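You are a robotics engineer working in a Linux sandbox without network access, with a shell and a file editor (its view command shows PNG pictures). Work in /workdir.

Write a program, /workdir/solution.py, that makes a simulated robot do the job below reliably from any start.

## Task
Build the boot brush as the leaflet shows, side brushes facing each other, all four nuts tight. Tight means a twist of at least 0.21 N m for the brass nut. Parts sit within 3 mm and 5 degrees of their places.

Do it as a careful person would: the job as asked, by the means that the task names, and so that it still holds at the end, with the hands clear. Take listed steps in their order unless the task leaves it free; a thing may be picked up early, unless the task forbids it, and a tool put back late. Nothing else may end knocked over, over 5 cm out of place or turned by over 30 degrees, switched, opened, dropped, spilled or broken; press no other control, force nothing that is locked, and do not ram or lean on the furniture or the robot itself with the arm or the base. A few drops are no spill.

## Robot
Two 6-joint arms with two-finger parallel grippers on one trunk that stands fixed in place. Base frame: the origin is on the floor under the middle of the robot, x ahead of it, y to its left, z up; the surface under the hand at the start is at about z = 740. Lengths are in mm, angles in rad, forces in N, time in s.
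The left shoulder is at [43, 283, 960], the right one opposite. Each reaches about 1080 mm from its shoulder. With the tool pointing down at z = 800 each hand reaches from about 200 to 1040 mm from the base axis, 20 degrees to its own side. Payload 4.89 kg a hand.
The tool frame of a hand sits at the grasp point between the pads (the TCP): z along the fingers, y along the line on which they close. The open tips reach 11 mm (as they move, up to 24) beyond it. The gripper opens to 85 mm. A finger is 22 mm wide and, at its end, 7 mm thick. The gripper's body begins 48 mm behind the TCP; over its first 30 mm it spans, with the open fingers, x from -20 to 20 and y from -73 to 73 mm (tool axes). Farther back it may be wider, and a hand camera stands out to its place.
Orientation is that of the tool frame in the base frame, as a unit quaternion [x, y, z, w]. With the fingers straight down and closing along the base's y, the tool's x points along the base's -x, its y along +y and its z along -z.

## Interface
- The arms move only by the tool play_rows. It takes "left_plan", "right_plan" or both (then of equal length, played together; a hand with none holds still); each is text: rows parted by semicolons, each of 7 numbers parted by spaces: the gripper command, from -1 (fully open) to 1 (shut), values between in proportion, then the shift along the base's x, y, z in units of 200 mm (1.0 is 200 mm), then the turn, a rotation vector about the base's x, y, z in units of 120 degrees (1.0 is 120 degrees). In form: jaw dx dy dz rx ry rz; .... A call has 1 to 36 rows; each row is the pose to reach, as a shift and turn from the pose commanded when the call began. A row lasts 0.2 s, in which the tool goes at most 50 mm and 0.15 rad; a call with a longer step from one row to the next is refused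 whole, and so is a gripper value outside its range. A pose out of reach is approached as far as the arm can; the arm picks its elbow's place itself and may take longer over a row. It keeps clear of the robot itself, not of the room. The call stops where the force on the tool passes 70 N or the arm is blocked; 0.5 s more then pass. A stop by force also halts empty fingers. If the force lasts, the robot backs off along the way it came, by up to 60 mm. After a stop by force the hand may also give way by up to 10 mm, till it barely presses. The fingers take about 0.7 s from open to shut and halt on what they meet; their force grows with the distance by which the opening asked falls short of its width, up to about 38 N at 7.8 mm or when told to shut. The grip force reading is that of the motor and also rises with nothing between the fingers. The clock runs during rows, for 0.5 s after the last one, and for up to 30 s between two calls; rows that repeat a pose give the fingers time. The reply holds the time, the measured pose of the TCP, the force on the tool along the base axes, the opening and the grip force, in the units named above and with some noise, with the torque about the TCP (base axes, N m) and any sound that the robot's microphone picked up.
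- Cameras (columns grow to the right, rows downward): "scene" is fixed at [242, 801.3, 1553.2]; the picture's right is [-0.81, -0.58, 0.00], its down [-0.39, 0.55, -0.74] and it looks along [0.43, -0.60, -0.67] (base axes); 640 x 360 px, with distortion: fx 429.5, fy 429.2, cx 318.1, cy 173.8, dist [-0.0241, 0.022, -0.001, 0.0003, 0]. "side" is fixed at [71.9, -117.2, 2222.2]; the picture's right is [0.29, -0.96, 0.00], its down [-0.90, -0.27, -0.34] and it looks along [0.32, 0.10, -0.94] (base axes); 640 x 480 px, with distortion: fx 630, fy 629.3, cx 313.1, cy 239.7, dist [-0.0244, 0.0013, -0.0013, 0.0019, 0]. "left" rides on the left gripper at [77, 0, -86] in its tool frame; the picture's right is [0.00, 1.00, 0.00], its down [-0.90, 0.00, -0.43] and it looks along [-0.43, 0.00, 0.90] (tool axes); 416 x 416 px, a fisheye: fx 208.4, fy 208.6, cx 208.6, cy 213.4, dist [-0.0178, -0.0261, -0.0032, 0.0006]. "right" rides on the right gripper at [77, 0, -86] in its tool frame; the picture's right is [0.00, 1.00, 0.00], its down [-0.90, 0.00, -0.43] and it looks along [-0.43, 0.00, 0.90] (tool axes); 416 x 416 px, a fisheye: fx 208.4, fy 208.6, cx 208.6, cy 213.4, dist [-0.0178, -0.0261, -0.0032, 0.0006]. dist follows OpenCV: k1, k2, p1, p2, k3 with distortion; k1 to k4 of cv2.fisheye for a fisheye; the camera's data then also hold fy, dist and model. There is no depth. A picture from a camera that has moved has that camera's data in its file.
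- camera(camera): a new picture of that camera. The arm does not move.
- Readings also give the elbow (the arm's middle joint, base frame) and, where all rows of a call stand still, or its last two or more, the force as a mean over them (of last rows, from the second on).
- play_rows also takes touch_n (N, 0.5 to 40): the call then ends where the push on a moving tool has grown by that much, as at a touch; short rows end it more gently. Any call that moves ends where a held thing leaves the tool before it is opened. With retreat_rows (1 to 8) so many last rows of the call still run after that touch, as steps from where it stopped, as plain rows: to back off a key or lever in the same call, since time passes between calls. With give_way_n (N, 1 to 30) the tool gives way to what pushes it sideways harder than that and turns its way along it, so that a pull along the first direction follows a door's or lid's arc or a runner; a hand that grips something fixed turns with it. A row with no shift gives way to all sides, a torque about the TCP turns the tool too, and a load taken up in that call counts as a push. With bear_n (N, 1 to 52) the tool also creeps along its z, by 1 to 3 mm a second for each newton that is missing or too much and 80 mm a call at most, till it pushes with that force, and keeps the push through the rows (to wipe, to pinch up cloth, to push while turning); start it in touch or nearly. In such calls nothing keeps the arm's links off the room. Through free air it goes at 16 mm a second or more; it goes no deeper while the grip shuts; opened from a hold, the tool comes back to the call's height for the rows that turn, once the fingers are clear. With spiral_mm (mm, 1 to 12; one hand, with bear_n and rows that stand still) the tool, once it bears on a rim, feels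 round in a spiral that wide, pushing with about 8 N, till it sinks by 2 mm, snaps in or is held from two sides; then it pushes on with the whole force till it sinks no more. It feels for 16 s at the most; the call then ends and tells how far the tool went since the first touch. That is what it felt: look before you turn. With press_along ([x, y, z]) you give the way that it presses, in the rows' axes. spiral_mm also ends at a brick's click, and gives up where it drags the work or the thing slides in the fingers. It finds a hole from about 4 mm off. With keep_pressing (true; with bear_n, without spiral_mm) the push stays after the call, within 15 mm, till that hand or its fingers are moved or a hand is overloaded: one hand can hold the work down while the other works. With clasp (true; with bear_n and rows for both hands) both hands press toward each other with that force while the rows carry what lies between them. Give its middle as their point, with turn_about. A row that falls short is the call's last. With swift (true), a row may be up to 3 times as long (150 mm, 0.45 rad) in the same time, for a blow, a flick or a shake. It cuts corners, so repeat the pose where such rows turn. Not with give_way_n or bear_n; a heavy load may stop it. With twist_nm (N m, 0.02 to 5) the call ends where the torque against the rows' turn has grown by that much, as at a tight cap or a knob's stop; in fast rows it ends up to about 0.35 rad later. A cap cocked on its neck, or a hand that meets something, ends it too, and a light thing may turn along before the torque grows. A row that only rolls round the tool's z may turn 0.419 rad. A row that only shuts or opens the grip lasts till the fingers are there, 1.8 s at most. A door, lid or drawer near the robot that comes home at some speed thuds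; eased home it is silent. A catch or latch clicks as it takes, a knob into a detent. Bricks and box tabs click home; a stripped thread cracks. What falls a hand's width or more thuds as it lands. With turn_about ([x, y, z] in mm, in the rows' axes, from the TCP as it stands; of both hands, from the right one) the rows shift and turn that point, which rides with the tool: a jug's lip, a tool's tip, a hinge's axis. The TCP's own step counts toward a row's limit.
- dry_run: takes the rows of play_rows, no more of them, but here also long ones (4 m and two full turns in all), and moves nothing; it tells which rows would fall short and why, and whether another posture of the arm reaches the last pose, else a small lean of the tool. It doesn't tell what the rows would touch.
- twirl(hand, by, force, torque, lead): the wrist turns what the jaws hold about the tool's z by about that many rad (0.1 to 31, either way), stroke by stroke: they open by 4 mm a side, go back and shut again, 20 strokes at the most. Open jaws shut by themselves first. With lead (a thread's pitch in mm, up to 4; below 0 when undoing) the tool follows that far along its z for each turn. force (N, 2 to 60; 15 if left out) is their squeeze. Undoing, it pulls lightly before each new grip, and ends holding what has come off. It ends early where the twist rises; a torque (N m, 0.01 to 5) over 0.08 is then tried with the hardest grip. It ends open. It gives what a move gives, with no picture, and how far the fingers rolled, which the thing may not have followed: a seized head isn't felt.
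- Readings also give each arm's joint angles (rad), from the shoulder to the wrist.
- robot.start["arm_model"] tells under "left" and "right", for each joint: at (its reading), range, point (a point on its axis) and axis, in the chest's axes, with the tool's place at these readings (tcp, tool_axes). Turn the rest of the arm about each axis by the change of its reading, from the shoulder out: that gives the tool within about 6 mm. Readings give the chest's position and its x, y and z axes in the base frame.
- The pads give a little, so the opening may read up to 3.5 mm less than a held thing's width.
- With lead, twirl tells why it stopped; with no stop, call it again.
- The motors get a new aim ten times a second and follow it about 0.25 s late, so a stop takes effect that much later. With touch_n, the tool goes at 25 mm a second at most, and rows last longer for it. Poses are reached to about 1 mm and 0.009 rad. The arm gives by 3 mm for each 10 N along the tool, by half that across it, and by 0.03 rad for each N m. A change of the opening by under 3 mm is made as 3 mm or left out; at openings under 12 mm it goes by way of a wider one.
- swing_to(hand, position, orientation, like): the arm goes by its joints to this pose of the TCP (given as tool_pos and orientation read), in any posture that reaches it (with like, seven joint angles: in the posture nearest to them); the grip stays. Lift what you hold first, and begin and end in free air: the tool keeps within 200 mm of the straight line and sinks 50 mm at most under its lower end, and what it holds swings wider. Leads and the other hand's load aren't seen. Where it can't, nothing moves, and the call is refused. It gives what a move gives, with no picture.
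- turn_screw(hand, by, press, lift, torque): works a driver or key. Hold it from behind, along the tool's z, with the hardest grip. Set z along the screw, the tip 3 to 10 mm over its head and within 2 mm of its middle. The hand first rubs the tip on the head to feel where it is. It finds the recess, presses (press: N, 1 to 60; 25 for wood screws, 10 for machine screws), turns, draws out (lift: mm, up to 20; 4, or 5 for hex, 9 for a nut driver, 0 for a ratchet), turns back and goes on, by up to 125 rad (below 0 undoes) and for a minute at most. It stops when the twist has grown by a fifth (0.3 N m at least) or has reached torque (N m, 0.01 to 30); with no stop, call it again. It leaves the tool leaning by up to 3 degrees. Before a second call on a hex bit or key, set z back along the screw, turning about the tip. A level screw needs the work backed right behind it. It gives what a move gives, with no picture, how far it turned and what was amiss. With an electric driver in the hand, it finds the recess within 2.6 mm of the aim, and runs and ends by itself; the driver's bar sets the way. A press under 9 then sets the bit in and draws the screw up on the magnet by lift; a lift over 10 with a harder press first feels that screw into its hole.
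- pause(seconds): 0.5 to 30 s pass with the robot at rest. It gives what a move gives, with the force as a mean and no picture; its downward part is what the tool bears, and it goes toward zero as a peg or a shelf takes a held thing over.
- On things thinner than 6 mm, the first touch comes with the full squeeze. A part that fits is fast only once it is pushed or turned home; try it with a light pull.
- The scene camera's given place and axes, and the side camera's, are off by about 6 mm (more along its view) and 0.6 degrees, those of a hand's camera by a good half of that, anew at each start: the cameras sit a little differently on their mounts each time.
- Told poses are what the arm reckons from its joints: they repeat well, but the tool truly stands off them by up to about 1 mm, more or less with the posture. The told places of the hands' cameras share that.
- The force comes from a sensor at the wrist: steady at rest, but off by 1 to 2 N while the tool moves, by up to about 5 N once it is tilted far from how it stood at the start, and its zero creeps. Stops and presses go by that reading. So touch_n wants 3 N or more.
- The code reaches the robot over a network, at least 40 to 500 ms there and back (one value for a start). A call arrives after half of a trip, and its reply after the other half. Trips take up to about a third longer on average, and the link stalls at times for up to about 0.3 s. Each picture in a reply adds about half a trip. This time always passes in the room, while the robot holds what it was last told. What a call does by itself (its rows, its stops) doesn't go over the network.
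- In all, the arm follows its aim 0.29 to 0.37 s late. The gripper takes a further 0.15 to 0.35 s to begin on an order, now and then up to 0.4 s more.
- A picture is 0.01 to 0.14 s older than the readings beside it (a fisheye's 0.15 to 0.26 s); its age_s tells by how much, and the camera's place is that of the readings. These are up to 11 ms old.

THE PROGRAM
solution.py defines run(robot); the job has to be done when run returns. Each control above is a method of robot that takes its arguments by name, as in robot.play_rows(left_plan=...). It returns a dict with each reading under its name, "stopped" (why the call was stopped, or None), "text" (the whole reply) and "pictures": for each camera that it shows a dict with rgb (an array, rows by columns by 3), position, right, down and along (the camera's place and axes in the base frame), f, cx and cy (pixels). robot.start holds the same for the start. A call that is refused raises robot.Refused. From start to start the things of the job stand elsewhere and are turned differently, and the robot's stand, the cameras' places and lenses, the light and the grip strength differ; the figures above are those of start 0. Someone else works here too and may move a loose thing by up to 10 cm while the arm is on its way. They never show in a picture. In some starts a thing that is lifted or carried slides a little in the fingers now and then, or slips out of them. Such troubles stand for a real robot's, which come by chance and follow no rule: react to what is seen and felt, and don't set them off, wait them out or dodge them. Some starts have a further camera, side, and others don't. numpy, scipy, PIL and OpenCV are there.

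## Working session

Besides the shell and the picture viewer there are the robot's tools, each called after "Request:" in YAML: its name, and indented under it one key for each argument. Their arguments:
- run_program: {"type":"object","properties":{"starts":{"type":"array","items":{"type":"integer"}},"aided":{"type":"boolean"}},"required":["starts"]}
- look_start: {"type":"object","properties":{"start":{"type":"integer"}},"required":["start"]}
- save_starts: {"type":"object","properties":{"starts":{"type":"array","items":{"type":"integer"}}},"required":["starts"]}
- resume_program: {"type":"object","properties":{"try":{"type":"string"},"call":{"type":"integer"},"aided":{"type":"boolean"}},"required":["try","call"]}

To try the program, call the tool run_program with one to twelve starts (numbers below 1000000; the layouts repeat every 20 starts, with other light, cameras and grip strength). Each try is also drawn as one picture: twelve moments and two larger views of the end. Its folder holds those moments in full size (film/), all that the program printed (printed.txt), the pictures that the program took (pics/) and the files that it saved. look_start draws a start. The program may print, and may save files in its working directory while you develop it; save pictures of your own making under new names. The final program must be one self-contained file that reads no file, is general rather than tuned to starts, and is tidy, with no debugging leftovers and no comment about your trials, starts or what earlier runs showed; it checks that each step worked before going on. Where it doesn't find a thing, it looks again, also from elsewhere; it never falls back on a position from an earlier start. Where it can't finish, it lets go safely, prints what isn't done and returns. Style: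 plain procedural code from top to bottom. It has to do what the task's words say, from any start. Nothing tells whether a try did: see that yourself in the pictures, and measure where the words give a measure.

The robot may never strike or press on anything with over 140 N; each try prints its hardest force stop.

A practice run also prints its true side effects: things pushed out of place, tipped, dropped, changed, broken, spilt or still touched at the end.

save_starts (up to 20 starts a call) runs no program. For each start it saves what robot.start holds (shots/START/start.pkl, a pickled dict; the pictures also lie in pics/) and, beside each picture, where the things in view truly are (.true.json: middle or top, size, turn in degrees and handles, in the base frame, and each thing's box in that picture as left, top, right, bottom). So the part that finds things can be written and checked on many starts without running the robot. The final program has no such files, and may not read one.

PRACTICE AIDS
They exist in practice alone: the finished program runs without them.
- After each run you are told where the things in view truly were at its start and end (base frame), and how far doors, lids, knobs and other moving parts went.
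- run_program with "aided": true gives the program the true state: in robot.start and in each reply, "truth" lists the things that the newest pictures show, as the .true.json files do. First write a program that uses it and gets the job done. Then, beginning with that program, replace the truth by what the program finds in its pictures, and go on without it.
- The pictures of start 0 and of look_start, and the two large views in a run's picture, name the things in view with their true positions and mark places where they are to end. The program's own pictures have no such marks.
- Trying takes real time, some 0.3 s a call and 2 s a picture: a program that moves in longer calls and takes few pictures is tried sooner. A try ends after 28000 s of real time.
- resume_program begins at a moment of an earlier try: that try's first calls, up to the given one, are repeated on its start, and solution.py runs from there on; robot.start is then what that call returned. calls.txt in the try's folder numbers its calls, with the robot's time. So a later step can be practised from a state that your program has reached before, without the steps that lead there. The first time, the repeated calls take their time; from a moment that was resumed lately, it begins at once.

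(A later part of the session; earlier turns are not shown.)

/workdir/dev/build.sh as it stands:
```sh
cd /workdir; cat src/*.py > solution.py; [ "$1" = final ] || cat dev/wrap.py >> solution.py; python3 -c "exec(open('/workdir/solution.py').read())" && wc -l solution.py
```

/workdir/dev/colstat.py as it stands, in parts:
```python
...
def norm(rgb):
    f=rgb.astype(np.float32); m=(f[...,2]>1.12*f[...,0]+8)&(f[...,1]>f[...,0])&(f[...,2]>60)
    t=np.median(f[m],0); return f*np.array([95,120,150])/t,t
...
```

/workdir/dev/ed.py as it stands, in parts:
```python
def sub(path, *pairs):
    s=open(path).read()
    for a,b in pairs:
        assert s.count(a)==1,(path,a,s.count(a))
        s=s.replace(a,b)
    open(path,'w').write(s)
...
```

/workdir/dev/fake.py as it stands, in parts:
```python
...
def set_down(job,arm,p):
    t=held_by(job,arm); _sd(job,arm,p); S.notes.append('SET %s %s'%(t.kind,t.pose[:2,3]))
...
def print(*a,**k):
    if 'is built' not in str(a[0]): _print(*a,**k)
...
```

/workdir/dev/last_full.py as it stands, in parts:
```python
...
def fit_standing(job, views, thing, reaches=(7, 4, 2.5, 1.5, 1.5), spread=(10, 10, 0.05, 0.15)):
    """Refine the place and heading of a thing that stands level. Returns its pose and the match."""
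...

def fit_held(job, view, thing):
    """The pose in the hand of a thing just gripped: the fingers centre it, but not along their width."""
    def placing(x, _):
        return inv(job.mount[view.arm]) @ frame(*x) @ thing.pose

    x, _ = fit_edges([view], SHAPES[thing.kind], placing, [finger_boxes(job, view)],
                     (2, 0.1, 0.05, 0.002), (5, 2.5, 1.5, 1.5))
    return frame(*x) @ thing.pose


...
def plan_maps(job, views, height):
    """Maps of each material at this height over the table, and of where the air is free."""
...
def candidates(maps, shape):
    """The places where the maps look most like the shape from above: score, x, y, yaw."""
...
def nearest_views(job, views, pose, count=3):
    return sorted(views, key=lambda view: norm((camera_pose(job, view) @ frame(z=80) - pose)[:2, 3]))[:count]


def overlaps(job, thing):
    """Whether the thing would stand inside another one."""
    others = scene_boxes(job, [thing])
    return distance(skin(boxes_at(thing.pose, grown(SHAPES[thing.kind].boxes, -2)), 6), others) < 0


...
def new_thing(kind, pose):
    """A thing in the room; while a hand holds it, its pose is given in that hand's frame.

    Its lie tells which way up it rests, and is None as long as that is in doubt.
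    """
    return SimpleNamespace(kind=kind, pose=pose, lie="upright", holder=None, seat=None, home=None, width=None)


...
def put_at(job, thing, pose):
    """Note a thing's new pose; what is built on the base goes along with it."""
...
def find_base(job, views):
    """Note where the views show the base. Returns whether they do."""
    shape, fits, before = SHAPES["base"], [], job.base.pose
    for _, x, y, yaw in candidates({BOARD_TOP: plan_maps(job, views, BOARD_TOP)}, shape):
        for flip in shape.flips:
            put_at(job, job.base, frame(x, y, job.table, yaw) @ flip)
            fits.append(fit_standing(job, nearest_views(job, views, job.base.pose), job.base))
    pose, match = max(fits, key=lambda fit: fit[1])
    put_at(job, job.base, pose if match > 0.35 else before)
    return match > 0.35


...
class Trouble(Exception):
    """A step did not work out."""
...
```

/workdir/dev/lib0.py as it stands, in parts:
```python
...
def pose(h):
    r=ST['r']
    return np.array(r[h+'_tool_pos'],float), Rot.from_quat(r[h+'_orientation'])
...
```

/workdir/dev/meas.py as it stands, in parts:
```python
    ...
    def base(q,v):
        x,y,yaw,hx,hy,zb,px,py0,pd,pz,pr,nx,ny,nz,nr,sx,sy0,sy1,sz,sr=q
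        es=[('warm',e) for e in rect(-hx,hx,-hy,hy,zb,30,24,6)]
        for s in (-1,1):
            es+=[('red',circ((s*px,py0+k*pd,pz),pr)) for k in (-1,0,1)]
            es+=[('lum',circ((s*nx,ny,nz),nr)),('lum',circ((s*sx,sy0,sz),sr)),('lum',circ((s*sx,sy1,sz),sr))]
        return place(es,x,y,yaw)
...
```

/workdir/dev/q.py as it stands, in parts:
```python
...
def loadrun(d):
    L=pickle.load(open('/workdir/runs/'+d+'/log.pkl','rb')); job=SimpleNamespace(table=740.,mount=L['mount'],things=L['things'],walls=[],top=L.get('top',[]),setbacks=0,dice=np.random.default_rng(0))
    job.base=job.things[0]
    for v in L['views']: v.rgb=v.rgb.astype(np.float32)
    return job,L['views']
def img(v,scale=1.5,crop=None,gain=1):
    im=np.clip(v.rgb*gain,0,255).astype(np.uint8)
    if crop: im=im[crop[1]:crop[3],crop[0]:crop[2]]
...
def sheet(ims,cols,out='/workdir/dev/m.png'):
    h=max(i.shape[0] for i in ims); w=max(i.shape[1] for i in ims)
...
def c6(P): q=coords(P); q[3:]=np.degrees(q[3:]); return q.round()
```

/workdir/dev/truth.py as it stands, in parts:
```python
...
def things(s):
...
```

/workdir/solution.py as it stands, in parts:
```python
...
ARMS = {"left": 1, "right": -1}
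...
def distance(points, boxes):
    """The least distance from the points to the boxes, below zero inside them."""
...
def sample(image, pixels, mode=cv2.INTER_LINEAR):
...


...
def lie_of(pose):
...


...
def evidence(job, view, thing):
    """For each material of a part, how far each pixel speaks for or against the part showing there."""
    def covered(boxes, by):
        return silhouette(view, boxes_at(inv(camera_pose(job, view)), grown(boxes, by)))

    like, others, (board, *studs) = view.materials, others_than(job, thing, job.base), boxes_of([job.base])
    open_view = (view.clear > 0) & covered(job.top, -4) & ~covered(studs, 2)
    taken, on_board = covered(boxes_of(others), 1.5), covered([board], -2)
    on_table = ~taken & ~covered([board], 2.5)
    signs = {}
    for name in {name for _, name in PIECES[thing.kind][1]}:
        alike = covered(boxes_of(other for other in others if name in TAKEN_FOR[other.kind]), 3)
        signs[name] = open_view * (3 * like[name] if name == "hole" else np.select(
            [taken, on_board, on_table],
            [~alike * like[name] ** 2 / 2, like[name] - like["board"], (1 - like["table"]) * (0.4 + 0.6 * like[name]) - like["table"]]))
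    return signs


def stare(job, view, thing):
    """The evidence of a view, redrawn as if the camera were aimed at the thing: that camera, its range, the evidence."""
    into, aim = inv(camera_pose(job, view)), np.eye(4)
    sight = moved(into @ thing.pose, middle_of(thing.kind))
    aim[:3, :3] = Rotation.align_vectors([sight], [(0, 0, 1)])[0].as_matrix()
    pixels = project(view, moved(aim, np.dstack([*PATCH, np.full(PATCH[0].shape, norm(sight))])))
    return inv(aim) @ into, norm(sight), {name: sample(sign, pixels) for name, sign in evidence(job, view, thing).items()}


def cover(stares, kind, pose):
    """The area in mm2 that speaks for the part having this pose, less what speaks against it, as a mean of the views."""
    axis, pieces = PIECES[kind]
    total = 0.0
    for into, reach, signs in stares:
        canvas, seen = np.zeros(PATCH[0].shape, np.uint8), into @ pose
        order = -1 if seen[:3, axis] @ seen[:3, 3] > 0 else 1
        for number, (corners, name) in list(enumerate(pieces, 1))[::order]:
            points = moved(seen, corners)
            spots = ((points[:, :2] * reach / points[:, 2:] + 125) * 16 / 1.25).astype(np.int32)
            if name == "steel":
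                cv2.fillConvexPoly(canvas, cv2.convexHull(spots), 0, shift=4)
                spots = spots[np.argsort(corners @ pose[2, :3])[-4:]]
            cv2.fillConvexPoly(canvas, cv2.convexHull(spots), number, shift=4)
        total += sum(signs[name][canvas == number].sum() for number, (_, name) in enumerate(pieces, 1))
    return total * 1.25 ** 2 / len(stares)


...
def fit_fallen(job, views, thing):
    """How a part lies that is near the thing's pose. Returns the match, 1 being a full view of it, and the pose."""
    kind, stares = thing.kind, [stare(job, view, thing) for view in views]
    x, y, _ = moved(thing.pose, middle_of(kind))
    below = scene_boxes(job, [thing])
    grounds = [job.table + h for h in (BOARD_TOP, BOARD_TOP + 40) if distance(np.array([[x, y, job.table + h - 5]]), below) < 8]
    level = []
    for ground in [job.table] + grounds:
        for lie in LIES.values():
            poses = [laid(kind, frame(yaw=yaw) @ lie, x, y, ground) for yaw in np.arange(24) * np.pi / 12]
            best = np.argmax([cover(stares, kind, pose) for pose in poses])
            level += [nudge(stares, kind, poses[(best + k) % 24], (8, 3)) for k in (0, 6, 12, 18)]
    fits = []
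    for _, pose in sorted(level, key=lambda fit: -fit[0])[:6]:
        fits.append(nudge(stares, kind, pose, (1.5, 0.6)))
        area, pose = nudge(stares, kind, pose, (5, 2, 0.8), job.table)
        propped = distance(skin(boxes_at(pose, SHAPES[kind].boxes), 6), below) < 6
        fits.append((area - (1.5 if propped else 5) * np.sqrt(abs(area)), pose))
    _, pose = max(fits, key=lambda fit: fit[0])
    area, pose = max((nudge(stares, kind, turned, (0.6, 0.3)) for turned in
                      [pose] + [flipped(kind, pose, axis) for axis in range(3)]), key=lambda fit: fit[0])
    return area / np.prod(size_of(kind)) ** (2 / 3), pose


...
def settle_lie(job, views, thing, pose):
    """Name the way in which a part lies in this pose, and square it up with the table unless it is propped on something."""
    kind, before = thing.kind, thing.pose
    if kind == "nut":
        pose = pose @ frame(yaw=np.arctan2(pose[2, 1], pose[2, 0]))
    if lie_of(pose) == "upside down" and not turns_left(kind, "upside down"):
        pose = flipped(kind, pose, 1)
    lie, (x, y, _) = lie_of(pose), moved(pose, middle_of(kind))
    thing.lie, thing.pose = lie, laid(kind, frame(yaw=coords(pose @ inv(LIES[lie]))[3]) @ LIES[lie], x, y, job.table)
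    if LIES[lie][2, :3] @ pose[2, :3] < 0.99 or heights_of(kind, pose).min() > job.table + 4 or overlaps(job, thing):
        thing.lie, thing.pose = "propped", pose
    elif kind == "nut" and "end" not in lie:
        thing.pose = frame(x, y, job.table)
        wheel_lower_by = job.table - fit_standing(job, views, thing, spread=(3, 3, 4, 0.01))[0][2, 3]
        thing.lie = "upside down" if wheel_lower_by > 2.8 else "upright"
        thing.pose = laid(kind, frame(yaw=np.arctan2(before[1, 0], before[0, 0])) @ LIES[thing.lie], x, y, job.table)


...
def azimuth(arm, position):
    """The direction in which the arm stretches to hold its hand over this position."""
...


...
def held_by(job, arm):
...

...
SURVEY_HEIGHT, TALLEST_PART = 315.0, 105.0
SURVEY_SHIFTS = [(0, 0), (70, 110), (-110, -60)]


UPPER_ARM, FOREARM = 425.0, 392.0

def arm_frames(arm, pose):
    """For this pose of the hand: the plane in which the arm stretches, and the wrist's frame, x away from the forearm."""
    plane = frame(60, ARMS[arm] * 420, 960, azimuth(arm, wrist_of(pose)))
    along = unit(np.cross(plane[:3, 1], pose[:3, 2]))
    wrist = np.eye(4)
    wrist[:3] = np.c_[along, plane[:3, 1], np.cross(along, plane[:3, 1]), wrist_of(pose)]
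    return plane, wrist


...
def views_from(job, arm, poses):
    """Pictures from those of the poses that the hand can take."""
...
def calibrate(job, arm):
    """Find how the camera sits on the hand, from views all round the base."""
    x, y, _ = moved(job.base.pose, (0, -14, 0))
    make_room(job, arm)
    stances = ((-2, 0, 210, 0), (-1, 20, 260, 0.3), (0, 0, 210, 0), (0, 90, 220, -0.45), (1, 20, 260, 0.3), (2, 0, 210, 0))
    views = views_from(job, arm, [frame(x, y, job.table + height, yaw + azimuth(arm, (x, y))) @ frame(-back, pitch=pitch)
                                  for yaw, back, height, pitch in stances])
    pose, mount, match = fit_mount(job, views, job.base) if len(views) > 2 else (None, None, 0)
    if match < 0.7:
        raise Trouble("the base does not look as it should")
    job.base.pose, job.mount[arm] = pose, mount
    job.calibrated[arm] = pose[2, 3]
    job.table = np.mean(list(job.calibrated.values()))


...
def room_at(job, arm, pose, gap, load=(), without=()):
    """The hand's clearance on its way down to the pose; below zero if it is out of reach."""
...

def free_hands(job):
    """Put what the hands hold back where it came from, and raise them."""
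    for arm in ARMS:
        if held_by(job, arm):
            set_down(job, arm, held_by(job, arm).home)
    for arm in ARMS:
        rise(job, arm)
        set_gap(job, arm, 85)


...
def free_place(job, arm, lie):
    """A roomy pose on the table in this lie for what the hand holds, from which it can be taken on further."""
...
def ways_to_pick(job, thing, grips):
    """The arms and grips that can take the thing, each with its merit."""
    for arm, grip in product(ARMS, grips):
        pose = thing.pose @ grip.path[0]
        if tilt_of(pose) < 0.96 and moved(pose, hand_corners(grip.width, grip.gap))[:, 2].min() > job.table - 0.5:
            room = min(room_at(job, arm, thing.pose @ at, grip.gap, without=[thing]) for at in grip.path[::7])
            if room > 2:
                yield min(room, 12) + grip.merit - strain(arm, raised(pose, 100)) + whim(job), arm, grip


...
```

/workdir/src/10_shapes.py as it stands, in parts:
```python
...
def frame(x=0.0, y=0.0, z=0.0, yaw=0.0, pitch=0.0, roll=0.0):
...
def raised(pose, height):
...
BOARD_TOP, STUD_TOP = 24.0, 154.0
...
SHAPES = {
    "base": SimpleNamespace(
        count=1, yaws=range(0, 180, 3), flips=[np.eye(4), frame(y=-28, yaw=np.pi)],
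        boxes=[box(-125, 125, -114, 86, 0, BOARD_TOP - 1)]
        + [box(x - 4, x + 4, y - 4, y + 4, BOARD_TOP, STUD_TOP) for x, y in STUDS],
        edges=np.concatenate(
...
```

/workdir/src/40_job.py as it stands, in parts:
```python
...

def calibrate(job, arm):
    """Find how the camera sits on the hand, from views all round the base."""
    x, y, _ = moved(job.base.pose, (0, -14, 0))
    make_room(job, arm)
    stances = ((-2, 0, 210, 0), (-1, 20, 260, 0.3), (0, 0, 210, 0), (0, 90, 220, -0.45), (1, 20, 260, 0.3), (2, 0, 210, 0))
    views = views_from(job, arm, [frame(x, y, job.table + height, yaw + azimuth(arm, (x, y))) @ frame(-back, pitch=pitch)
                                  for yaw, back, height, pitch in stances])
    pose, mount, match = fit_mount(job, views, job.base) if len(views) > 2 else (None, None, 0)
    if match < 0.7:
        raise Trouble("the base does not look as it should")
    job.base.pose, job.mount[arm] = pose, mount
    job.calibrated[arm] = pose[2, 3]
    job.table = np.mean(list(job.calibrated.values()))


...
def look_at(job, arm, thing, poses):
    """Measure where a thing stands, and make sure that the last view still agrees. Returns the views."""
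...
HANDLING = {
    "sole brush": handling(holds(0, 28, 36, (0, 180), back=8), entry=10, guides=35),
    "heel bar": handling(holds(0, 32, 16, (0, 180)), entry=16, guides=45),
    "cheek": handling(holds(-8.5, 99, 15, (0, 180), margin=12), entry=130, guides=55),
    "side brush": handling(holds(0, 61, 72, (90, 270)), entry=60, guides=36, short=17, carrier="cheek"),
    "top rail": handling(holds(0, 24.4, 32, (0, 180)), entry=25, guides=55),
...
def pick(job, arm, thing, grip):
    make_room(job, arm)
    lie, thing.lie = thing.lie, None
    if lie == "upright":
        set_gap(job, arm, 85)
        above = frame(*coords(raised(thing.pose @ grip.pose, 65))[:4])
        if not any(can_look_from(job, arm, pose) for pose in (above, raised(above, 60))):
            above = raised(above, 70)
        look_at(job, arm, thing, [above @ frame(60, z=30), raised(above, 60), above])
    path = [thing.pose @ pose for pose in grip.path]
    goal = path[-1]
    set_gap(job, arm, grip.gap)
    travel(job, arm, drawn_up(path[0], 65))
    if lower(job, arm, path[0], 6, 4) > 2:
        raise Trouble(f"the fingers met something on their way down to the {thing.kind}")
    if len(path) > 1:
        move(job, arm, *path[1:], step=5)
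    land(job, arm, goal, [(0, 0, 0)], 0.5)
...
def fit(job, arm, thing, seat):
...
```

```bash
cd /workdir && sed -n '/PICK right cheek/,/RESULT/p' runs/025_start30/printed.txt | cut -c1-220 | head -40; echo; sed -n '/ 377\] DROP/,/ 610\]/p' runs/025_start29/printed.txt | cut -c1-220; echo; sed -n '/ 350\] DROP/,$p' runs/025_start31/printed.txt | cut -c1-220 | head -80
```

```text
[ 126] PICK right cheek upright [ 687. -142.] grip [ 0. -8. 99.] w 15 tilt 0 merit 0.0
[ 150]   fit cheek v [24, 25, 26] d [-0.02  0.28 -0.01  0.03] m 0.76
[ 150]   fit cheek v [26] d [ 0.15  0.15 -0.    0.04] m 0.77
[ 160]   lower pick left 29.0 calls 2
[ 160] Looking again (harness): the fingers met something on their way down to the cheek
[ 160] STOCK
[ 212] base True [537.73 -24.34 741.02 -89.55]
[ 212] lost cheek None [ 687.73 -142.25]
[ 212] found [] missing ['cheek']
[ 212]   fallen cheek v [36, 35, 30, 37] m 0.91 [ 688. -143.  794.] upside down lean 0 z 0 true [-0. -0. -2.] tilt 0
[ 212]   fallen cheek v [35, 36, 34, 38] m 0.60 [ 688. -143.  794.] upside down lean 0 z 0 true [-0. -0. -2.] tilt 0
[ 212]   fallen cheek v [36, 30, 35, 37] m 0.59 [ 689. -141.  794.] upside down lean 0 z 0 true [-1. -2. -2.] tilt 0
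[ 246]   fallen cheek v [39, 40, 41, 42, 43] m 1.07 [ 688. -142.  794.] upright lean 0 z 0 true [ 0. -1. -2.] tilt 0
[ 246] LIE cheek upright
[ 246] RESULT cheek True []

[ 377] DROP cheek
[ 377] STOCK
[ 423] base True [589.22  30.11 740.16 -89.95]
[ 423] found [] missing ['cheek']
[ 423]   fallen cheek v [61, 60, 62, 68] m 0.65 [1001.  326.  756.] face up lean 0 z 0 true [-0. -1. -0.] tilt 90
[ 423]   fallen cheek v [61, 60, 62, 68] m 0.52 [1000.  326.  756.] face up lean 0 z 0 true [ 1. -1. -0.] tilt 90
[ 423]   fallen cheek v [60, 61, 62, 59] m 0.37 [1001.  327.  756.] face up lean 0 z 0 true [-0. -2. -0.] tilt 90
[ 443]   fallen cheek v [71] m 1.05 [1001.  326.  756.] face down lean 0 z 0 true [-0. -1. -0.] tilt 90
[ 443] LIE cheek face down
[ 443] Looking again: no hand can get at the cheek
[ 443] STOCK
[ 484] base True [589.23  30.16 740.16 -89.99]
[ 484] lost cheek face down [948.85 328.19]
[ 484] found [] missing ['cheek']
[ 484]   fallen cheek v [74, 73, 75, 81] m 0.65 [1001.  327.  756.] face up lean 0 z 0 true [ 0. -2. -0.] tilt 90
[ 484]   fallen cheek v [74, 73, 75, 81] m 0.52 [1000.  327.  756.] face down lean 0 z 0 true [ 1. -2. -0.] tilt 90
[ 484]   fallen cheek v [73, 74, 75, 72] m 0.37 [1001.  327.  756.] face down lean 0 z 0 true [-0. -2. -0.] tilt 90
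[ 503]   fallen cheek v [84] m 1.03 [1001.  326.  756.] face up lean 0 z 0 true [-0. -1. -0.] tilt 90
[ 503] LIE cheek face up
[ 503] PICK left cheek face up [1054.  324.] grip [50. 25. 84.] w 40.0 tilt 45 merit -5.3
[ 515]   lower pick left 12.7 calls 2
[ 515] Looking again: the fingers met something on their way down to the cheek
[ 515] STOCK
[ 557] base True [589.02  30.21 740.15 -89.96]
[ 557] lost cheek None [1053.83  324.42]
[ 557] found [] missing ['cheek']
[ 557]   fallen cheek v [87, 86, 88, 94] m 0.65 [1000.  327.  756.] face up lean 0 z 0 true [ 1. -2. -0.] tilt 90
[ 557]   fallen cheek v [87, 86, 88, 94] m 0.52 [1000.  326.  756.] face up lean 0 z 0 true [ 1. -1. -0.] tilt 90
[ 557]   fallen cheek v [86, 87, 88, 85] m 0.37 [1000.  327.  756.] face up lean 0 z 0 true [ 1. -2. -0.] tilt 90
[ 575]   fallen cheek v [97] m 1.02 [1001.  326.  756.] face up lean 0 z 0 true [-0. -1. -0.] tilt 90
[ 575] LIE cheek face up
[ 575] PICK left cheek face up [949. 327.] grip [-50.  26.  57.] w 40.0 tilt 22 merit -1.7
[ 607]   lower set_down left 4.7 calls 2
[ 610] SET DOWN cheek face up [402. 575.]

[ 350] DROP cheek
[ 350] STOCK
[ 396] base True [567.2   77.63 740.11  -3.64]
[ 396] lost nut upright [516.24 -79.94]
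[ 396] lost side brush upright [ 660.41 -160.47]
[ 396] found [] missing ['cheek', 'side brush', 'nut']
[ 396]   fallen cheek v [65, 66, 64, 67] m 2.11 [ 566. -102.  772.] face up lean 8 z 5 true [ 1.  0. -3.] tilt 82
[ 396]   fallen cheek v [66, 60, 67, 65] m 1.83 [ 565. -102.  770.] face down lean 3 z 9 true [ 2. -0. -1.] tilt 82
[ 396]   fallen cheek v [65, 64, 59, 66] m 1.72 [ 568. -103.  773.] face up lean 12 z 4 true [-1.  1. -4.] tilt 82
[ 396]   fallen side brush v [65, 64, 66, 59] m 0.86 [ 674. -151.  770.] upside down lean 0 z 0 true [ 2. -1. -1.] tilt 0
[ 396]   fallen side brush v [65, 64, 66, 67] m 0.73 [ 556. -118.  801.] face down lean 29 z 25 true [120. -34. -32.] tilt 0
[ 396]   fallen side brush v [65, 66, 64, 67] m 0.68 [ 570. -122.  800.] face down lean 30 z 27 true [106. -30. -31.] tilt 0
[ 396]   fallen nut v [66, 65, 67, 60] m 0.80 [ 525. -106.  818.] upright lean 10 z 70 true [-11.  29. -71.] tilt 0
[ 396]   fallen nut v [65, 64, 66, 59] m 0.83 [ 581. -112.  821.] upright lean 10 z 73 true [-67.  35. -74.] tilt 0
[ 396]   fallen nut v [65, 66, 67, 64] m 0.81 [ 560. -130.  817.] upright lean 19 z 68 true [-46.  53. -70.] tilt 0
[ 396]   fallen side brush v [65, 64, 66, 59] m 0.84 [ 674. -152.  770.] upright lean 0 z 0 true [ 2. -0. -1.] tilt 0
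[ 396]   fallen side brush v [64, 65, 63, 59] m 0.90 [ 674. -151.  770.] upright lean 0 z 0 true [ 2. -1. -1.] tilt 0
[ 396]   fallen side brush v [65, 64, 66, 67] m 0.71 [ 674. -151.  770.] upright lean 0 z 0 true [ 2. -1. -1.] tilt 0
[ 396]   fallen nut v [65, 64, 59, 66] m 0.59 [ 672. -152.  747.] upright lean 0 z 0 true [-158.   76.   -0.] tilt 0
[ 436]   fallen cheek v [68, 69, 70, 71, 72] m 1.88 [ 566. -102.  770.] face up lean 8 z 3 true [ 1. -0. -1.] tilt 82
[ 436] LIE cheek propped
[ 462]   fallen side brush v [73, 74, 75, 76, 77] m 0.80 [ 674. -151.  770.] upright lean 0 z 0 true [ 2. -1. -1.] tilt 0
[ 462] LIE side brush upright
[ 500] base True [567.23  77.61 740.11  -3.61]
[ 500] lost cheek propped [ 534.96 -143.79]
[ 500] found [] missing ['cheek', 'nut']
[ 500]   fallen cheek v [86, 65, 66, 85] m 2.12 [ 566. -103.  772.] face up lean 11 z 4 true [ 1.  1. -3.] tilt 82
[ 500]   fallen cheek v [66, 86, 60, 65] m 1.93 [ 565. -101.  773.] face up lean 8 z 6 true [ 2. -1. -4.] tilt 82
[ 500]   fallen cheek v [65, 85, 64, 86] m 1.70 [ 567. -103.  780.] face up lean 0 z 24 true [ -0.   1. -11.] tilt 82
[ 500]   fallen nut v [66, 86, 65, 67] m 0.82 [ 546. -122.  816.] upright lean 14 z 67 true [-32.  45. -69.] tilt 0
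[ 500]   fallen nut v [86, 65, 66, 64] m 0.80 [ 572. -140.  814.] upright lean 6 z 66 true [-58.  63. -67.] tilt 0
[ 500]   fallen nut v [65, 86, 66, 85] m 0.86 [ 547. -116.  824.] upright lean 22 z 74 true [-33.  39. -77.] tilt 0
[ 537]   fallen cheek v [88, 89, 90, 91, 92] m 1.89 [ 566. -102.  770.] face up lean 8 z 3 true [ 1. -0. -1.] tilt 82
[ 537] LIE cheek propped
[ 579] base True [567.06  77.69 740.12  -3.63]
[ 579] lost cheek propped [ 535.4 -143.7]
[ 579] found [] missing ['cheek', 'nut']
[ 579]   fallen cheek v [102, 101, 86, 65] m 2.20 [ 566. -102.  773.] face down lean 6 z 8 true [ 1. -0. -4.] tilt 82
[ 579]   fallen cheek v [66, 102, 86, 96] m 1.83 [ 564. -102.  774.] face up lean 11 z 5 true [ 3.  0. -5.] tilt 82
[ 579]   fallen cheek v [65, 101, 102, 85] m 1.67 [ 568. -102.  780.] face up lean 0 z 24 true [ -1.   0. -11.] tilt 82
[ 579]   fallen nut v [102, 66, 86, 96] m 0.87 [516. -91. 825.] upright lean 32 z 75 true [ -2.  14. -78.] tilt 0
[ 579]   fallen nut v [102, 101, 65, 86] m 0.94 [523. -97. 834.] upright lean 29 z 84 true [ -9.  20. -87.] tilt 0
[ 579]   fallen nut v [101, 86, 65, 102] m 0.94 [ 569. -127.  835.] upright lean 21 z 86 true [-55.  50. -88.] tilt 0
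[ 617]   fallen cheek v [105, 106, 107, 108, 109] m 1.86 [ 566. -102.  770.] face up lean 7 z 3 true [ 1. -0. -1.] tilt 82
[ 617] LIE cheek propped
[ 617] PICK right cheek propped [ 535. -144.] grip [50. 28. 70.] w 40.0 tilt 32 merit -6.5
[ 658]   lower set_down left 5.2 calls 2
[ 660] SET DOWN cheek upright [ 530. -200.]
[ 684]   fallen cheek v [110, 111, 112, 113, 114] m 1.07 [ 534. -198.  793.] upright lean 0 z 0 true [-0.  0. -1.] tilt 0
[ 684] LIE cheek upright
[ 684] RESULT cheek False []



                                                                                                                                                                                                                            
```

```bash
cd /workdir && cat dev/q.py; tail -n +1 runs/025_start30/calls.txt | sed -n 55,85p | cut -c1-200
```

```text
import sys,pickle,glob,warnings,copy,time; warnings.simplefilter('ignore')
for _f in sorted(glob.glob('/workdir/src/*.py')): exec(open(_f).read())
np.set_printoptions(suppress=True,precision=1,linewidth=200)
def loadrun(d):
    L=pickle.load(open('/workdir/runs/'+d+'/log.pkl','rb')); job=SimpleNamespace(table=740.,mount=L['mount'],things=L['things'],walls=[],top=L.get('top',[]),setbacks=0,dice=np.random.default_rng(0))
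    job.base=job.things[0]
    for v in L['views']: v.rgb=v.rgb.astype(np.float32)
    return job,L['views']
def img(v,scale=1.5,crop=None,gain=1):
    im=np.clip(v.rgb*gain,0,255).astype(np.uint8)
    if crop: im=im[crop[1]:crop[3],crop[0]:crop[2]]
    return cv2.resize(im,None,fx=scale,fy=scale,interpolation=cv2.INTER_CUBIC)
def sheet(ims,cols,out='/workdir/dev/m.png'):
    h=max(i.shape[0] for i in ims); w=max(i.shape[1] for i in ims)
    W=np.zeros((h*((len(ims)+cols-1)//cols),w*min(cols,len(ims)),3),np.uint8)
    for k,i in enumerate(ims): W[h*(k//cols):h*(k//cols)+i.shape[0],w*(k%cols):w*(k%cols)+i.shape[1]]=i if i.ndim==3 else i[...,None]
    cv2.imwrite(out,W[...,::-1])
def c6(P): q=coords(P); q[3:]=np.degrees(q[3:]); return q.round()
55 126.2 s play_rows
56 126.6 s camera
57 137.5 s play_rows
58 138.6 s play_rows
59 143.6 s play_rows
60 145.1 s play_rows
61 145.4 s camera
62 147.8 s play_rows
63 148.2 s camera
64 150.3 s play_rows
65 150.6 s camera
66 152.9 s play_rows
67 154.0 s play_rows
68 157.3 s play_rows
69 158.7 s play_rows
70 159.8 s play_rows
71 160.9 s play_rows
72 163.9 s play_rows
73 166.0 s play_rows
74 170.4 s play_rows
75 172.8 s play_rows
76 173.2 s camera
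77 176.5 s play_rows
78 176.8 s camera
79 179.7 s play_rows
80 180.0 s camera
81 182.9 s play_rows
82 183.3 s camera
83 186.5 s play_rows
84 186.8 s camera
85 189.7 s play_rows
```

```bash
cd /workdir && export OMP_NUM_THREADS=1; head -12 runs/025_start30/printed.txt | cut -c1-600; cat > /tmp/a.py <<'E'
exec(open('/workdir/dev/q.py').read())
job,V=loadrun('025_start30')
vs=[V[i] for i in (24,25,26)]
job.things=V[26].things; job.base=job.things[0]
t=min([t for t in job.things if t.kind=='cheek'],key=lambda t:norm(t.pose[:2,3]-(688,-143)))
print(c6(t.pose))
P=t.pose
for f in SHAPES['cheek'].flips:
    t.pose=P@f; p,m=fit_standing(job,vs,t); print(c6(p),m)
    sv=[v for v in V[:12]]
    p,m=fit_standing(job,nearest_views(job,sv,P),t); print('survey',c6(p),m,[v.id for v in nearest_views(job,sv,P)])
sheet([img(v,1.2) for v in vs+nearest_views(job,sv,P)],3)
E
python3 /tmp/a.py
```

```text
[   0] STOCK
[  48] base True [538.64 -26.96 740.02 -89.65]
[  48] found [('side brush', 666, -422, 15), ('nut', 431, -397, 0), ('side brush', 602, -267, 122), ('sole brush', 655, 180, 77), ('top rail', 396, 441, 105), ('top rail', 539, -446, 39), ('nut', 745, -283, 0), ('sole brush', 334, 156, 76), ('sole brush', 350, 22, 51), ('nut', 465, -290, 0), ('leaflet', 745, 2, -1), ('nut', 332, -184, 0), ('cheek', 688, -149, -87)] missing ['heel bar', 'cheek']
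[  88] mount right 6 [537.83 -24.39 741.01 -89.51] [ 3.43 -3.72  5.51  0.02  0.21 -0.1 ] 0.98
[ 126] mount left 6 [538.71 -23.9  741.05 -89.62] [-0.7  -1.29  9.97  0.1   0.48 -0.22] 0.97
[ 126] found [('cheek', 493, 261, -34), ('heel bar', 695, 310, 46)] missing []
[ 126] PICK right cheek upright [ 687. -142.] grip [ 0. -8. 99.] w 15 tilt 0 merit 0.0
[ 150]   fit cheek v [24, 25, 26] d [-0.02  0.28 -0.01  0.03] m 0.76
[ 150]   fit cheek v [26] d [ 0.15  0.15 -0.    0.04] m 0.77
[ 160]   lower pick left 29.0 calls 2
[ 160] Looking again (harness): the fingers met something on their way down to the cheek
[ 160] STOCK
[ 687. -142.  741.  -87.    0.    0.]
[ 688. -142.  741.  -87.    0.    0.] 0.768
survey [ 687. -142.  741.  -87.    0.    0.] 0.692090395480226 [9, 8, 3]
[ 688. -142.  741.   93.    0.    0.] 0.9620253164556962
survey [ 687. -142.  741.   93.    0.    0.] 0.7487046632124352 [9, 8, 3]
```

View /workdir/dev/m.png

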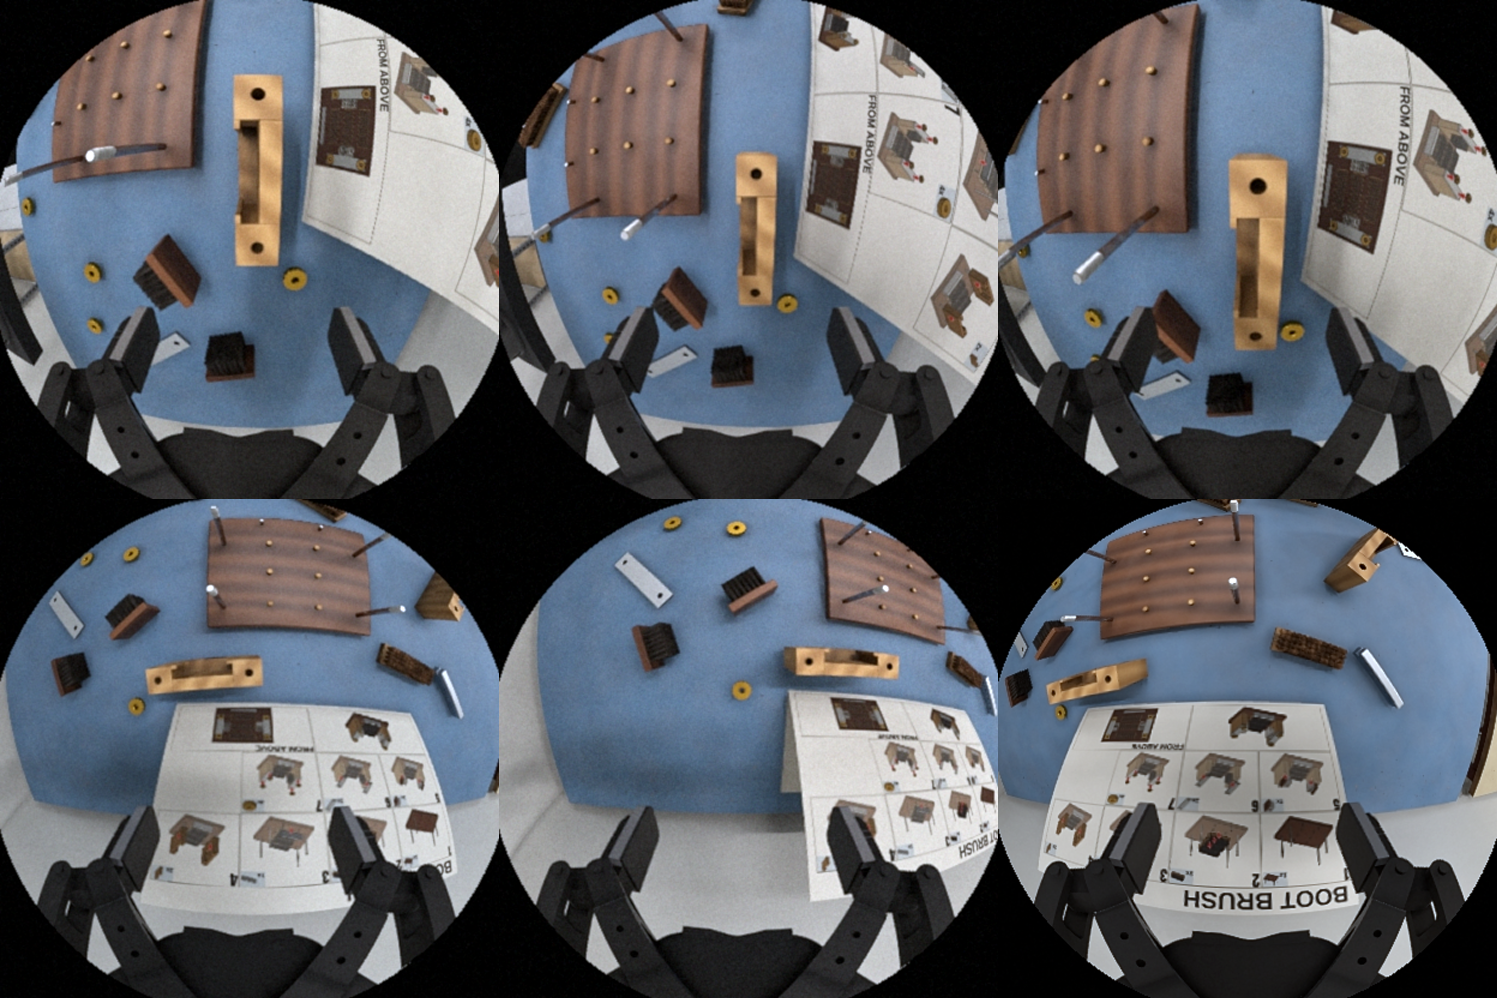

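```bash
cd /workdir && export OMP_NUM_THREADS=1; cat > dev/t_flip.py <<'E'
exec(open('/workdir/dev/q.py').read())
import os
for d in sorted(glob.glob('/workdir/runs/02[015]_start*')):
    d=os.path.basename(d)
    try: job,V=loadrun(d)
    except Exception as e: continue
    out=[]; seen=set()
    groups={}
    for v in V:
        for k,P,h in v.fits:
            if k=='cheek' and h is False and P[2,3]<745: groups.setdefault(tuple(P[:2,3].round(3)),(P,[]))[1].append(v)
    for key,(P,vs) in groups.items():
        if len(vs)<2: continue
        job.things=copy.deepcopy(vs[-1].things); job.base=job.things[0]; job.table=P[2,3]
        t=min([t for t in job.things if t.kind=='cheek'],key=lambda t:norm(t.pose[:2,3]-P[:2,3]))
        r=[]
        for views in (vs,nearest_views(job,V[:12],P)):
            for f in SHAPES['cheek'].flips:
                t.pose=P@f; r.append(fit_standing(job,views,t)[1])
        out.append('%.2f/%.2f s%.2f/%.2f'%tuple(r))
    print(d,out,flush=True)
E
timeout 550 python3 dev/t_flip.py
```

```text
020_start26 ['0.99/0.72 s0.92/0.71']
020_start27 ['0.70/0.61 s0.91/0.75']
020_start28 ['0.75/0.61 s0.84/0.71']
020_start29 ['0.95/0.70 s0.94/0.75']
020_start30 []
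020_start31 ['0.73/0.59 s0.84/0.72']
021_start32 ['0.97/0.72 s0.84/0.70', '0.97/0.71 s0.97/0.77']
021_start33 ['0.96/0.70 s0.89/0.67', '0.98/0.76 s1.00/0.85']
021_start34 ['0.97/0.70 s0.94/0.72', '0.99/0.73 s0.99/0.80']
021_start35 ['0.94/0.71 s0.90/0.71', '0.91/0.70 s0.85/0.70', '0.94/0.69 s0.10/0.10']
021_start36 ['1.00/0.72 s0.95/0.77', '0.93/0.69 s0.98/0.79']
021_start37 ['0.97/0.72 s0.85/0.67', '0.73/0.58 s0.92/0.72']
021_start38 ['0.96/0.70 s0.95/0.76', '0.93/0.69 s0.96/0.79']
021_start39 ['0.91/0.68 s0.78/0.69', '0.93/0.70 s0.98/0.81']
021_start40 ['0.99/0.73 s0.92/0.74', '1.00/0.75 s0.92/0.73']
021_start41 ['0.95/0.69 s0.83/0.64', '0.83/0.62 s0.84/0.74', '0.93/0.68 s0.84/0.74']
021_start42 ['0.95/0.71 s0.85/0.67', '0.95/0.70 s0.84/0.65', '0.94/0.69 s0.07/0.06']
021_start43 ['0.84/0.66 s0.99/0.80', '0.81/0.64 s0.66/0.55']
025_start26 ['0.80/0.62 s0.92/0.72', '0.94/0.76 s0.92/0.73']
025_start27 ['0.99/0.76 s0.91/0.73', '0.66/0.50 s0.07/0.12']
025_start28 ['0.91/0.67 s0.98/0.80', '0.96/0.68 s0.00/0.01']
025_start29 ['0.96/0.70 s0.94/0.75', '0.73/0.60 s0.01/0.01']
025_start30 ['0.77/0.96 s0.69/0.75', '0.77/0.72 s0.98/0.80']
025_start31 ['1.00/0.73 s0.92/0.71', '0.87/0.64 s0.85/0.72']
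```

```bash
cd /workdir && cat dev/ed.py && cat > /tmp/e.py <<'E'
exec(open('/workdir/dev/ed.py').read())
sub(V,
('''def fit_held(job, view, thing):''','''def fit_either_way(job, views, thing):
    """Fit a standing thing each way round in which it looks much alike. Returns the best pose and its match."""
    before, fits = thing.pose, []
    for flip in SHAPES[thing.kind].flips:
        put_at(job, thing, before @ flip)
        fits.append(fit_standing(job, views, thing))
    put_at(job, thing, before)
    return max(fits, key=lambda fit: fit[1])


def fit_held(job, view, thing):'''),
('''    shape, fits, before = SHAPES["base"], [], job.base.pose
    for _, x, y, yaw in candidates({BOARD_TOP: plan_maps(job, views, BOARD_TOP)}, shape):
        for flip in shape.flips:
            put_at(job, job.base, frame(x, y, job.table, yaw) @ flip)
            fits.append(fit_standing(job, nearest_views(job, views, job.base.pose), job.base))
''','''    fits, before = [], job.base.pose
    for _, x, y, yaw in candidates({BOARD_TOP: plan_maps(job, views, BOARD_TOP)}, SHAPES["base"]):
        put_at(job, job.base, frame(x, y, job.table, yaw))
        fits.append(fit_either_way(job, nearest_views(job, views, job.base.pose), job.base))
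'''),
('''            for flip in shape.flips:
                thing = new_thing(kind, frame(x, y, job.table, yaw) @ flip)
                if score > 0.1 and not overlaps(job, thing):
                    thing.pose, match = fit_standing(job, nearest_views(job, views, thing.pose), thing)
                    found.append((match * score ** 0.3, thing))
''','''            thing = new_thing(kind, frame(x, y, job.table, yaw))
            if score > 0.1 and not overlaps(job, thing):
                thing.pose, match = fit_either_way(job, nearest_views(job, views, thing.pose), thing)
                found.append((match * score ** 0.3, thing))
'''))
sub(J,
('''                calibrate(job, arm)
        leaflets''','''                calibrate(job, arm)
            job.things = [thing for thing in job.things if thing.kind not in HANDLING]
        leaflets'''),
('''        look_at(job, arm, thing, [above @ frame(60, z=30), raised(above, 60), above])
''','''        views = look_at(job, arm, thing, [above @ frame(60, z=30), raised(above, 60), above])
        pose, _ = fit_either_way(job, views, thing)
        if pose[:3, 0] @ thing.pose[:3, 0] < 0:
            thing.pose, thing.lie = pose, lie
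            raise Trouble(f"the {thing.kind} faces the other way")
'''))
E
python3 /tmp/e.py; sh dev/build.sh; awk 'length > 120 {print FILENAME": "FNR": "length}' src/*.py
```

```text
def sub(path, *pairs):
    s=open(path).read()
    for a,b in pairs:
        assert s.count(a)==1,(path,a,s.count(a))
        s=s.replace(a,b)
    open(path,'w').write(s)
def cut(path,start,end,new):
    s=open(path).read(); a=s.index(start); b=s.index(end,a) if end else len(s)
    open(path,'w').write(s[:a]+new+s[b:])
S,V,F,M,J=['/workdir/src/%s.py'%n for n in ('10_shapes','20_vision','25_fallen','30_motion','40_job')]
1784 solution.py
src/25_fallen.py: 75: 136
src/25_fallen.py: 80: 121
src/25_fallen.py: 85: 122
src/25_fallen.py: 89: 121
src/25_fallen.py: 134: 128
src/25_fallen.py: 163: 124
src/30_motion.py: 114: 122
src/40_job.py: 35: 123
src/40_job.py: 36: 121
```

```bash
cd /workdir && cat > /tmp/e.py <<'E'
exec(open('/workdir/dev/ed.py').read())
sub(F,
('''        signs[name] = open_view * (3 * like[name] if name == "hole" else np.select(
            [taken, on_board, on_table],
            [~alike * like[name] ** 2 / 2, like[name] - like["board"], (1 - like["table"]) * (0.4 + 0.6 * like[name]) - like["table"]]))
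''','''        against_table = (1 - like["table"]) * (0.4 + 0.6 * like[name]) - like["table"]
        signs[name] = open_view * (3 * like[name] if name == "hole" else np.select(
            [taken, on_board, on_table], [~alike * like[name] ** 2 / 2, like[name] - like["board"], against_table]))
'''),
('''    """The evidence of a view, redrawn as if the camera were aimed at the thing: that camera, its range, the evidence."""''',
 '''    """A view's evidence redrawn as if the camera were aimed at the thing: that camera, its range, the evidence."""'''),
('''    return inv(aim) @ into, norm(sight), {name: sample(sign, pixels) for name, sign in evidence(job, view, thing).items()}
''','''    signs = {name: sample(sign, pixels) for name, sign in evidence(job, view, thing).items()}
    return inv(aim) @ into, norm(sight), signs
'''),
('''    """The area in mm2 that speaks for the part having this pose, less what speaks against it, as a mean of the views."""''',
 '''    """The mean area in mm2 that speaks for the part having this pose, less what speaks against it."""'''),
('''    grounds = [job.table + h for h in (BOARD_TOP, BOARD_TOP + 40) if distance(np.array([[x, y, job.table + h - 5]]), below) < 8]
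''','''    grounds = [z for z in job.table + np.array([BOARD_TOP, BOARD_TOP + 40])
               if distance(np.array([[x, y, z - 5]]), below) < 8]
'''),
('''    """Name the way in which a part lies in this pose, and square it up with the table unless it is propped on something."""''',
 '''    """Name the way in which a part lies in this pose, and square it up with the table unless it is propped."""'''))
sub(M,
('''    """For this pose of the hand: the plane in which the arm stretches, and the wrist's frame, x away from the forearm."""''',
 '''    """The plane in which the arm stretches for this pose, and the wrist's frame, x away from the forearm."""'''),
('''SURVEY_SHIFTS = [(0, 0), (70, 110), (-110, -60)]


UPPER_ARM''','''SURVEY_SHIFTS = [(0, 0), (70, 110), (-110, -60)]
UPPER_ARM'''))
sub(J,
('''    stances = ((-2, 0, 210, 0), (-1, 20, 260, 0.3), (0, 0, 210, 0), (0, 90, 220, -0.45), (1, 20, 260, 0.3), (2, 0, 210, 0))
    views = views_from(job, arm, [frame(x, y, job.table + height, yaw + azimuth(arm, (x, y))) @ frame(-back, pitch=pitch)
                                  for yaw, back, height, pitch in stances])
''','''    stances = [(-2, 0, 210, 0), (-1, 20, 260, 0.3), (0, 0, 210, 0),
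               (0, 90, 220, -0.45), (1, 20, 260, 0.3), (2, 0, 210, 0)]
    middle = frame(x, y, job.table, azimuth(arm, (x, y)))
    views = views_from(job, arm, [middle @ frame(z=height, yaw=yaw) @ frame(-back, pitch=pitch)
                                  for yaw, back, height, pitch in stances])
'''),
('''            room = min(room_at(job, arm, thing.pose @ at, grip.gap, without=[thing]) for at in grip.path[::7])
''','''            ends = grip.path[:1] + grip.path[1:][-1:]
            room = min(room_at(job, arm, thing.pose @ end, grip.gap, without=[thing]) for end in ends)
'''),
('''def free_hands(job):
    """Put what the hands hold back where it came from, and raise them."""
    for arm in ARMS:
        if held_by(job, arm):
            set_down(job, arm, held_by(job, arm).home)
''','''def put_back(job, arm):
    """Put what the hand holds back where it came from, or on a free spot if the way there is barred."""
    thing = held_by(job, arm)
    try:
        set_down(job, arm, thing.home)
    except Trouble:
        if not held_by(job, arm):
            raise
        set_down(job, arm, free_place(job, arm, lie_of(thing.home)))


def free_hands(job):
    """Empty both hands and raise them."""
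    for arm in ARMS:
        if held_by(job, arm):
            put_back(job, arm)
'''))
E
python3 /tmp/e.py; sh dev/build.sh; awk 'length > 120 {print FILENAME": "FNR": "length}' src/*.py; export OMP_NUM_THREADS=1; timeout 500 python3 dev/fake.py - 0 5 13; python3 -m pyflakes solution.py 2>&1 | head
```

```text
1798 solution.py
Looking again: no sole brush is to be seen.
Looking again: no sole brush is to be seen.
Looking again: no sole brush is to be seen.
Not done: 1 x sole brush not fitted; 2 x sole brush not fitted; 1 x heel bar not fitted; 2 x cheek not fitted; 2 x side brush not fitted; 2 x top rail not fitted; 4 x nut not fitted
0 None  rows 1702 2s [] []
Looking again: no sole brush is to be seen.
Looking again: no sole brush is to be seen.
Looking again: no sole brush is to be seen.
Not done: 1 x sole brush not fitted; 2 x sole brush not fitted; 1 x heel bar not fitted; 2 x cheek not fitted; 2 x side brush not fitted; 2 x top rail not fitted; 4 x nut not fitted
5 None  rows 1701 3s [] []
Looking again: no sole brush is to be seen.
Looking again: no sole brush is to be seen.
Looking again: no sole brush is to be seen.
Not done: 1 x sole brush not fitted; 2 x sole brush not fitted; 1 x heel bar not fitted; 2 x cheek not fitted; 2 x side brush not fitted; 2 x top rail not fitted; 4 x nut not fitted
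13 None  rows 1728 3s [] []
python3.13: No module named pyflakes
```

```bash
cd /workdir && grep -n "def \|S.T" dev/fake.py | head -50; sed -n '/def find_standing/,/^def /p' dev/fake.py
```

```text
6:def true_pose(t):
12:def setread(job,arm,P):
14:def play(job,arm,poses,**k):
21:def set_gap(job,arm,gap):
23:def take_view(job,arm,**k): return SimpleNamespace(arm=arm)
24:def mark_materials(*a): pass
25:def fit_standing(job,views,thing,*a,**k):
27:def fit_held(job,view,thing,*a): return thing.pose
28:def fit_mount(job,views,base):
31:def find_base(job,views): put_at(job,job.base,S.base); return True
32:def check_things(job,views): pass
33:def find_fallen(job,views): pass
34:def fit_fallen(job,views,thing):
37:def settle_lie(job,views,thing,P):
40:def find_standing(job,views,kinds):
41:    if len(job.things)==1: job.things+=[new_thing(k,P) for k,P in S.T if k!='base']
43:def find_table(job,views):
47:def pick(job,arm,thing,grip):
52:def set_down(job,arm,p):
53:    t=held_by(job,arm); _sd(job,arm,p); S.notes.append('SET %s %s'%(t.kind,t.pose[:2,3]))
55:def lower(job,arm,goal,force,*a):
58:def enter(job,arm,thing,seat):
64:    def twirl(s,**k): s.start['stopped']='the twist at the wrist rose to the torque asked for'; s.start['fingers rolled']=40; return s.start
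66:def print(*a,**k):
68:def go(s,seed=None):
69:    S.s=s; S.T=[true_pose(t) for t in things(s)]; S.rows=0; S.notes=[]; S.nv=[]; S.seq=''
70:    if s in LEAF: S.T.append(('leaflet',frame(*LEAF[s][:2],740,LEAF[s][2])))
72:        rng=np.random.default_rng(seed*100+s); job=SimpleNamespace(walls=[],things=[new_thing(k,P) for k,P in S.T])
73:        P=np.array([P[:2,3] for k,P in S.T if k!='leaflet']); lo,hi=P.min(0),P.max(0)
81:        S.T=[(t.kind,t.pose) for t in job.things]
82:    S.base=[P for k,P in S.T if k=='base'][0]
def find_standing(job,views,kinds):
    if len(job.things)==1: job.things+=[new_thing(k,P) for k,P in S.T if k!='base']
TAB={0:(395,-615),1:(397,-762),2:(245,-615),3:(295,-565),4:(245,-665),5:(345,-612),6:(245,-615),7:(295,-762),8:(397,-615),9:(345,-662),10:(295,-715),11:(295,-615),12:(295,-665),13:(447,-760),14:(445,-615),15:(397,-615),16:(397,-662),17:(295,-712),18:(295,-665),19:(395,-615)}
def find_table(job,views):
```

```bash
cd /workdir && sed -i "41s/.*/    if not any(t.kind in HANDLING for t in job.things): job.things+=[new_thing(k,P) for k,P in S.T if k!='base' and missing(job,k)]/" dev/fake.py; export OMP_NUM_THREADS=1; timeout 500 python3 dev/fake.py - 0 5 13 16; sh dev/build.sh final; cp solution.py dev/final_a.py
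```

```text
0 None lllllrlrrllrlr rows 2572 10s [] []
5 None lllllrrllllrrr rows 2485 10s [] []
13 None rlllrlrrrlrrrr rows 2540 10s ['side brush room 6', 'nut room 5'] []
16 None lllllrrrlrlllr rows 2492 10s [] []
1684 solution.py
```

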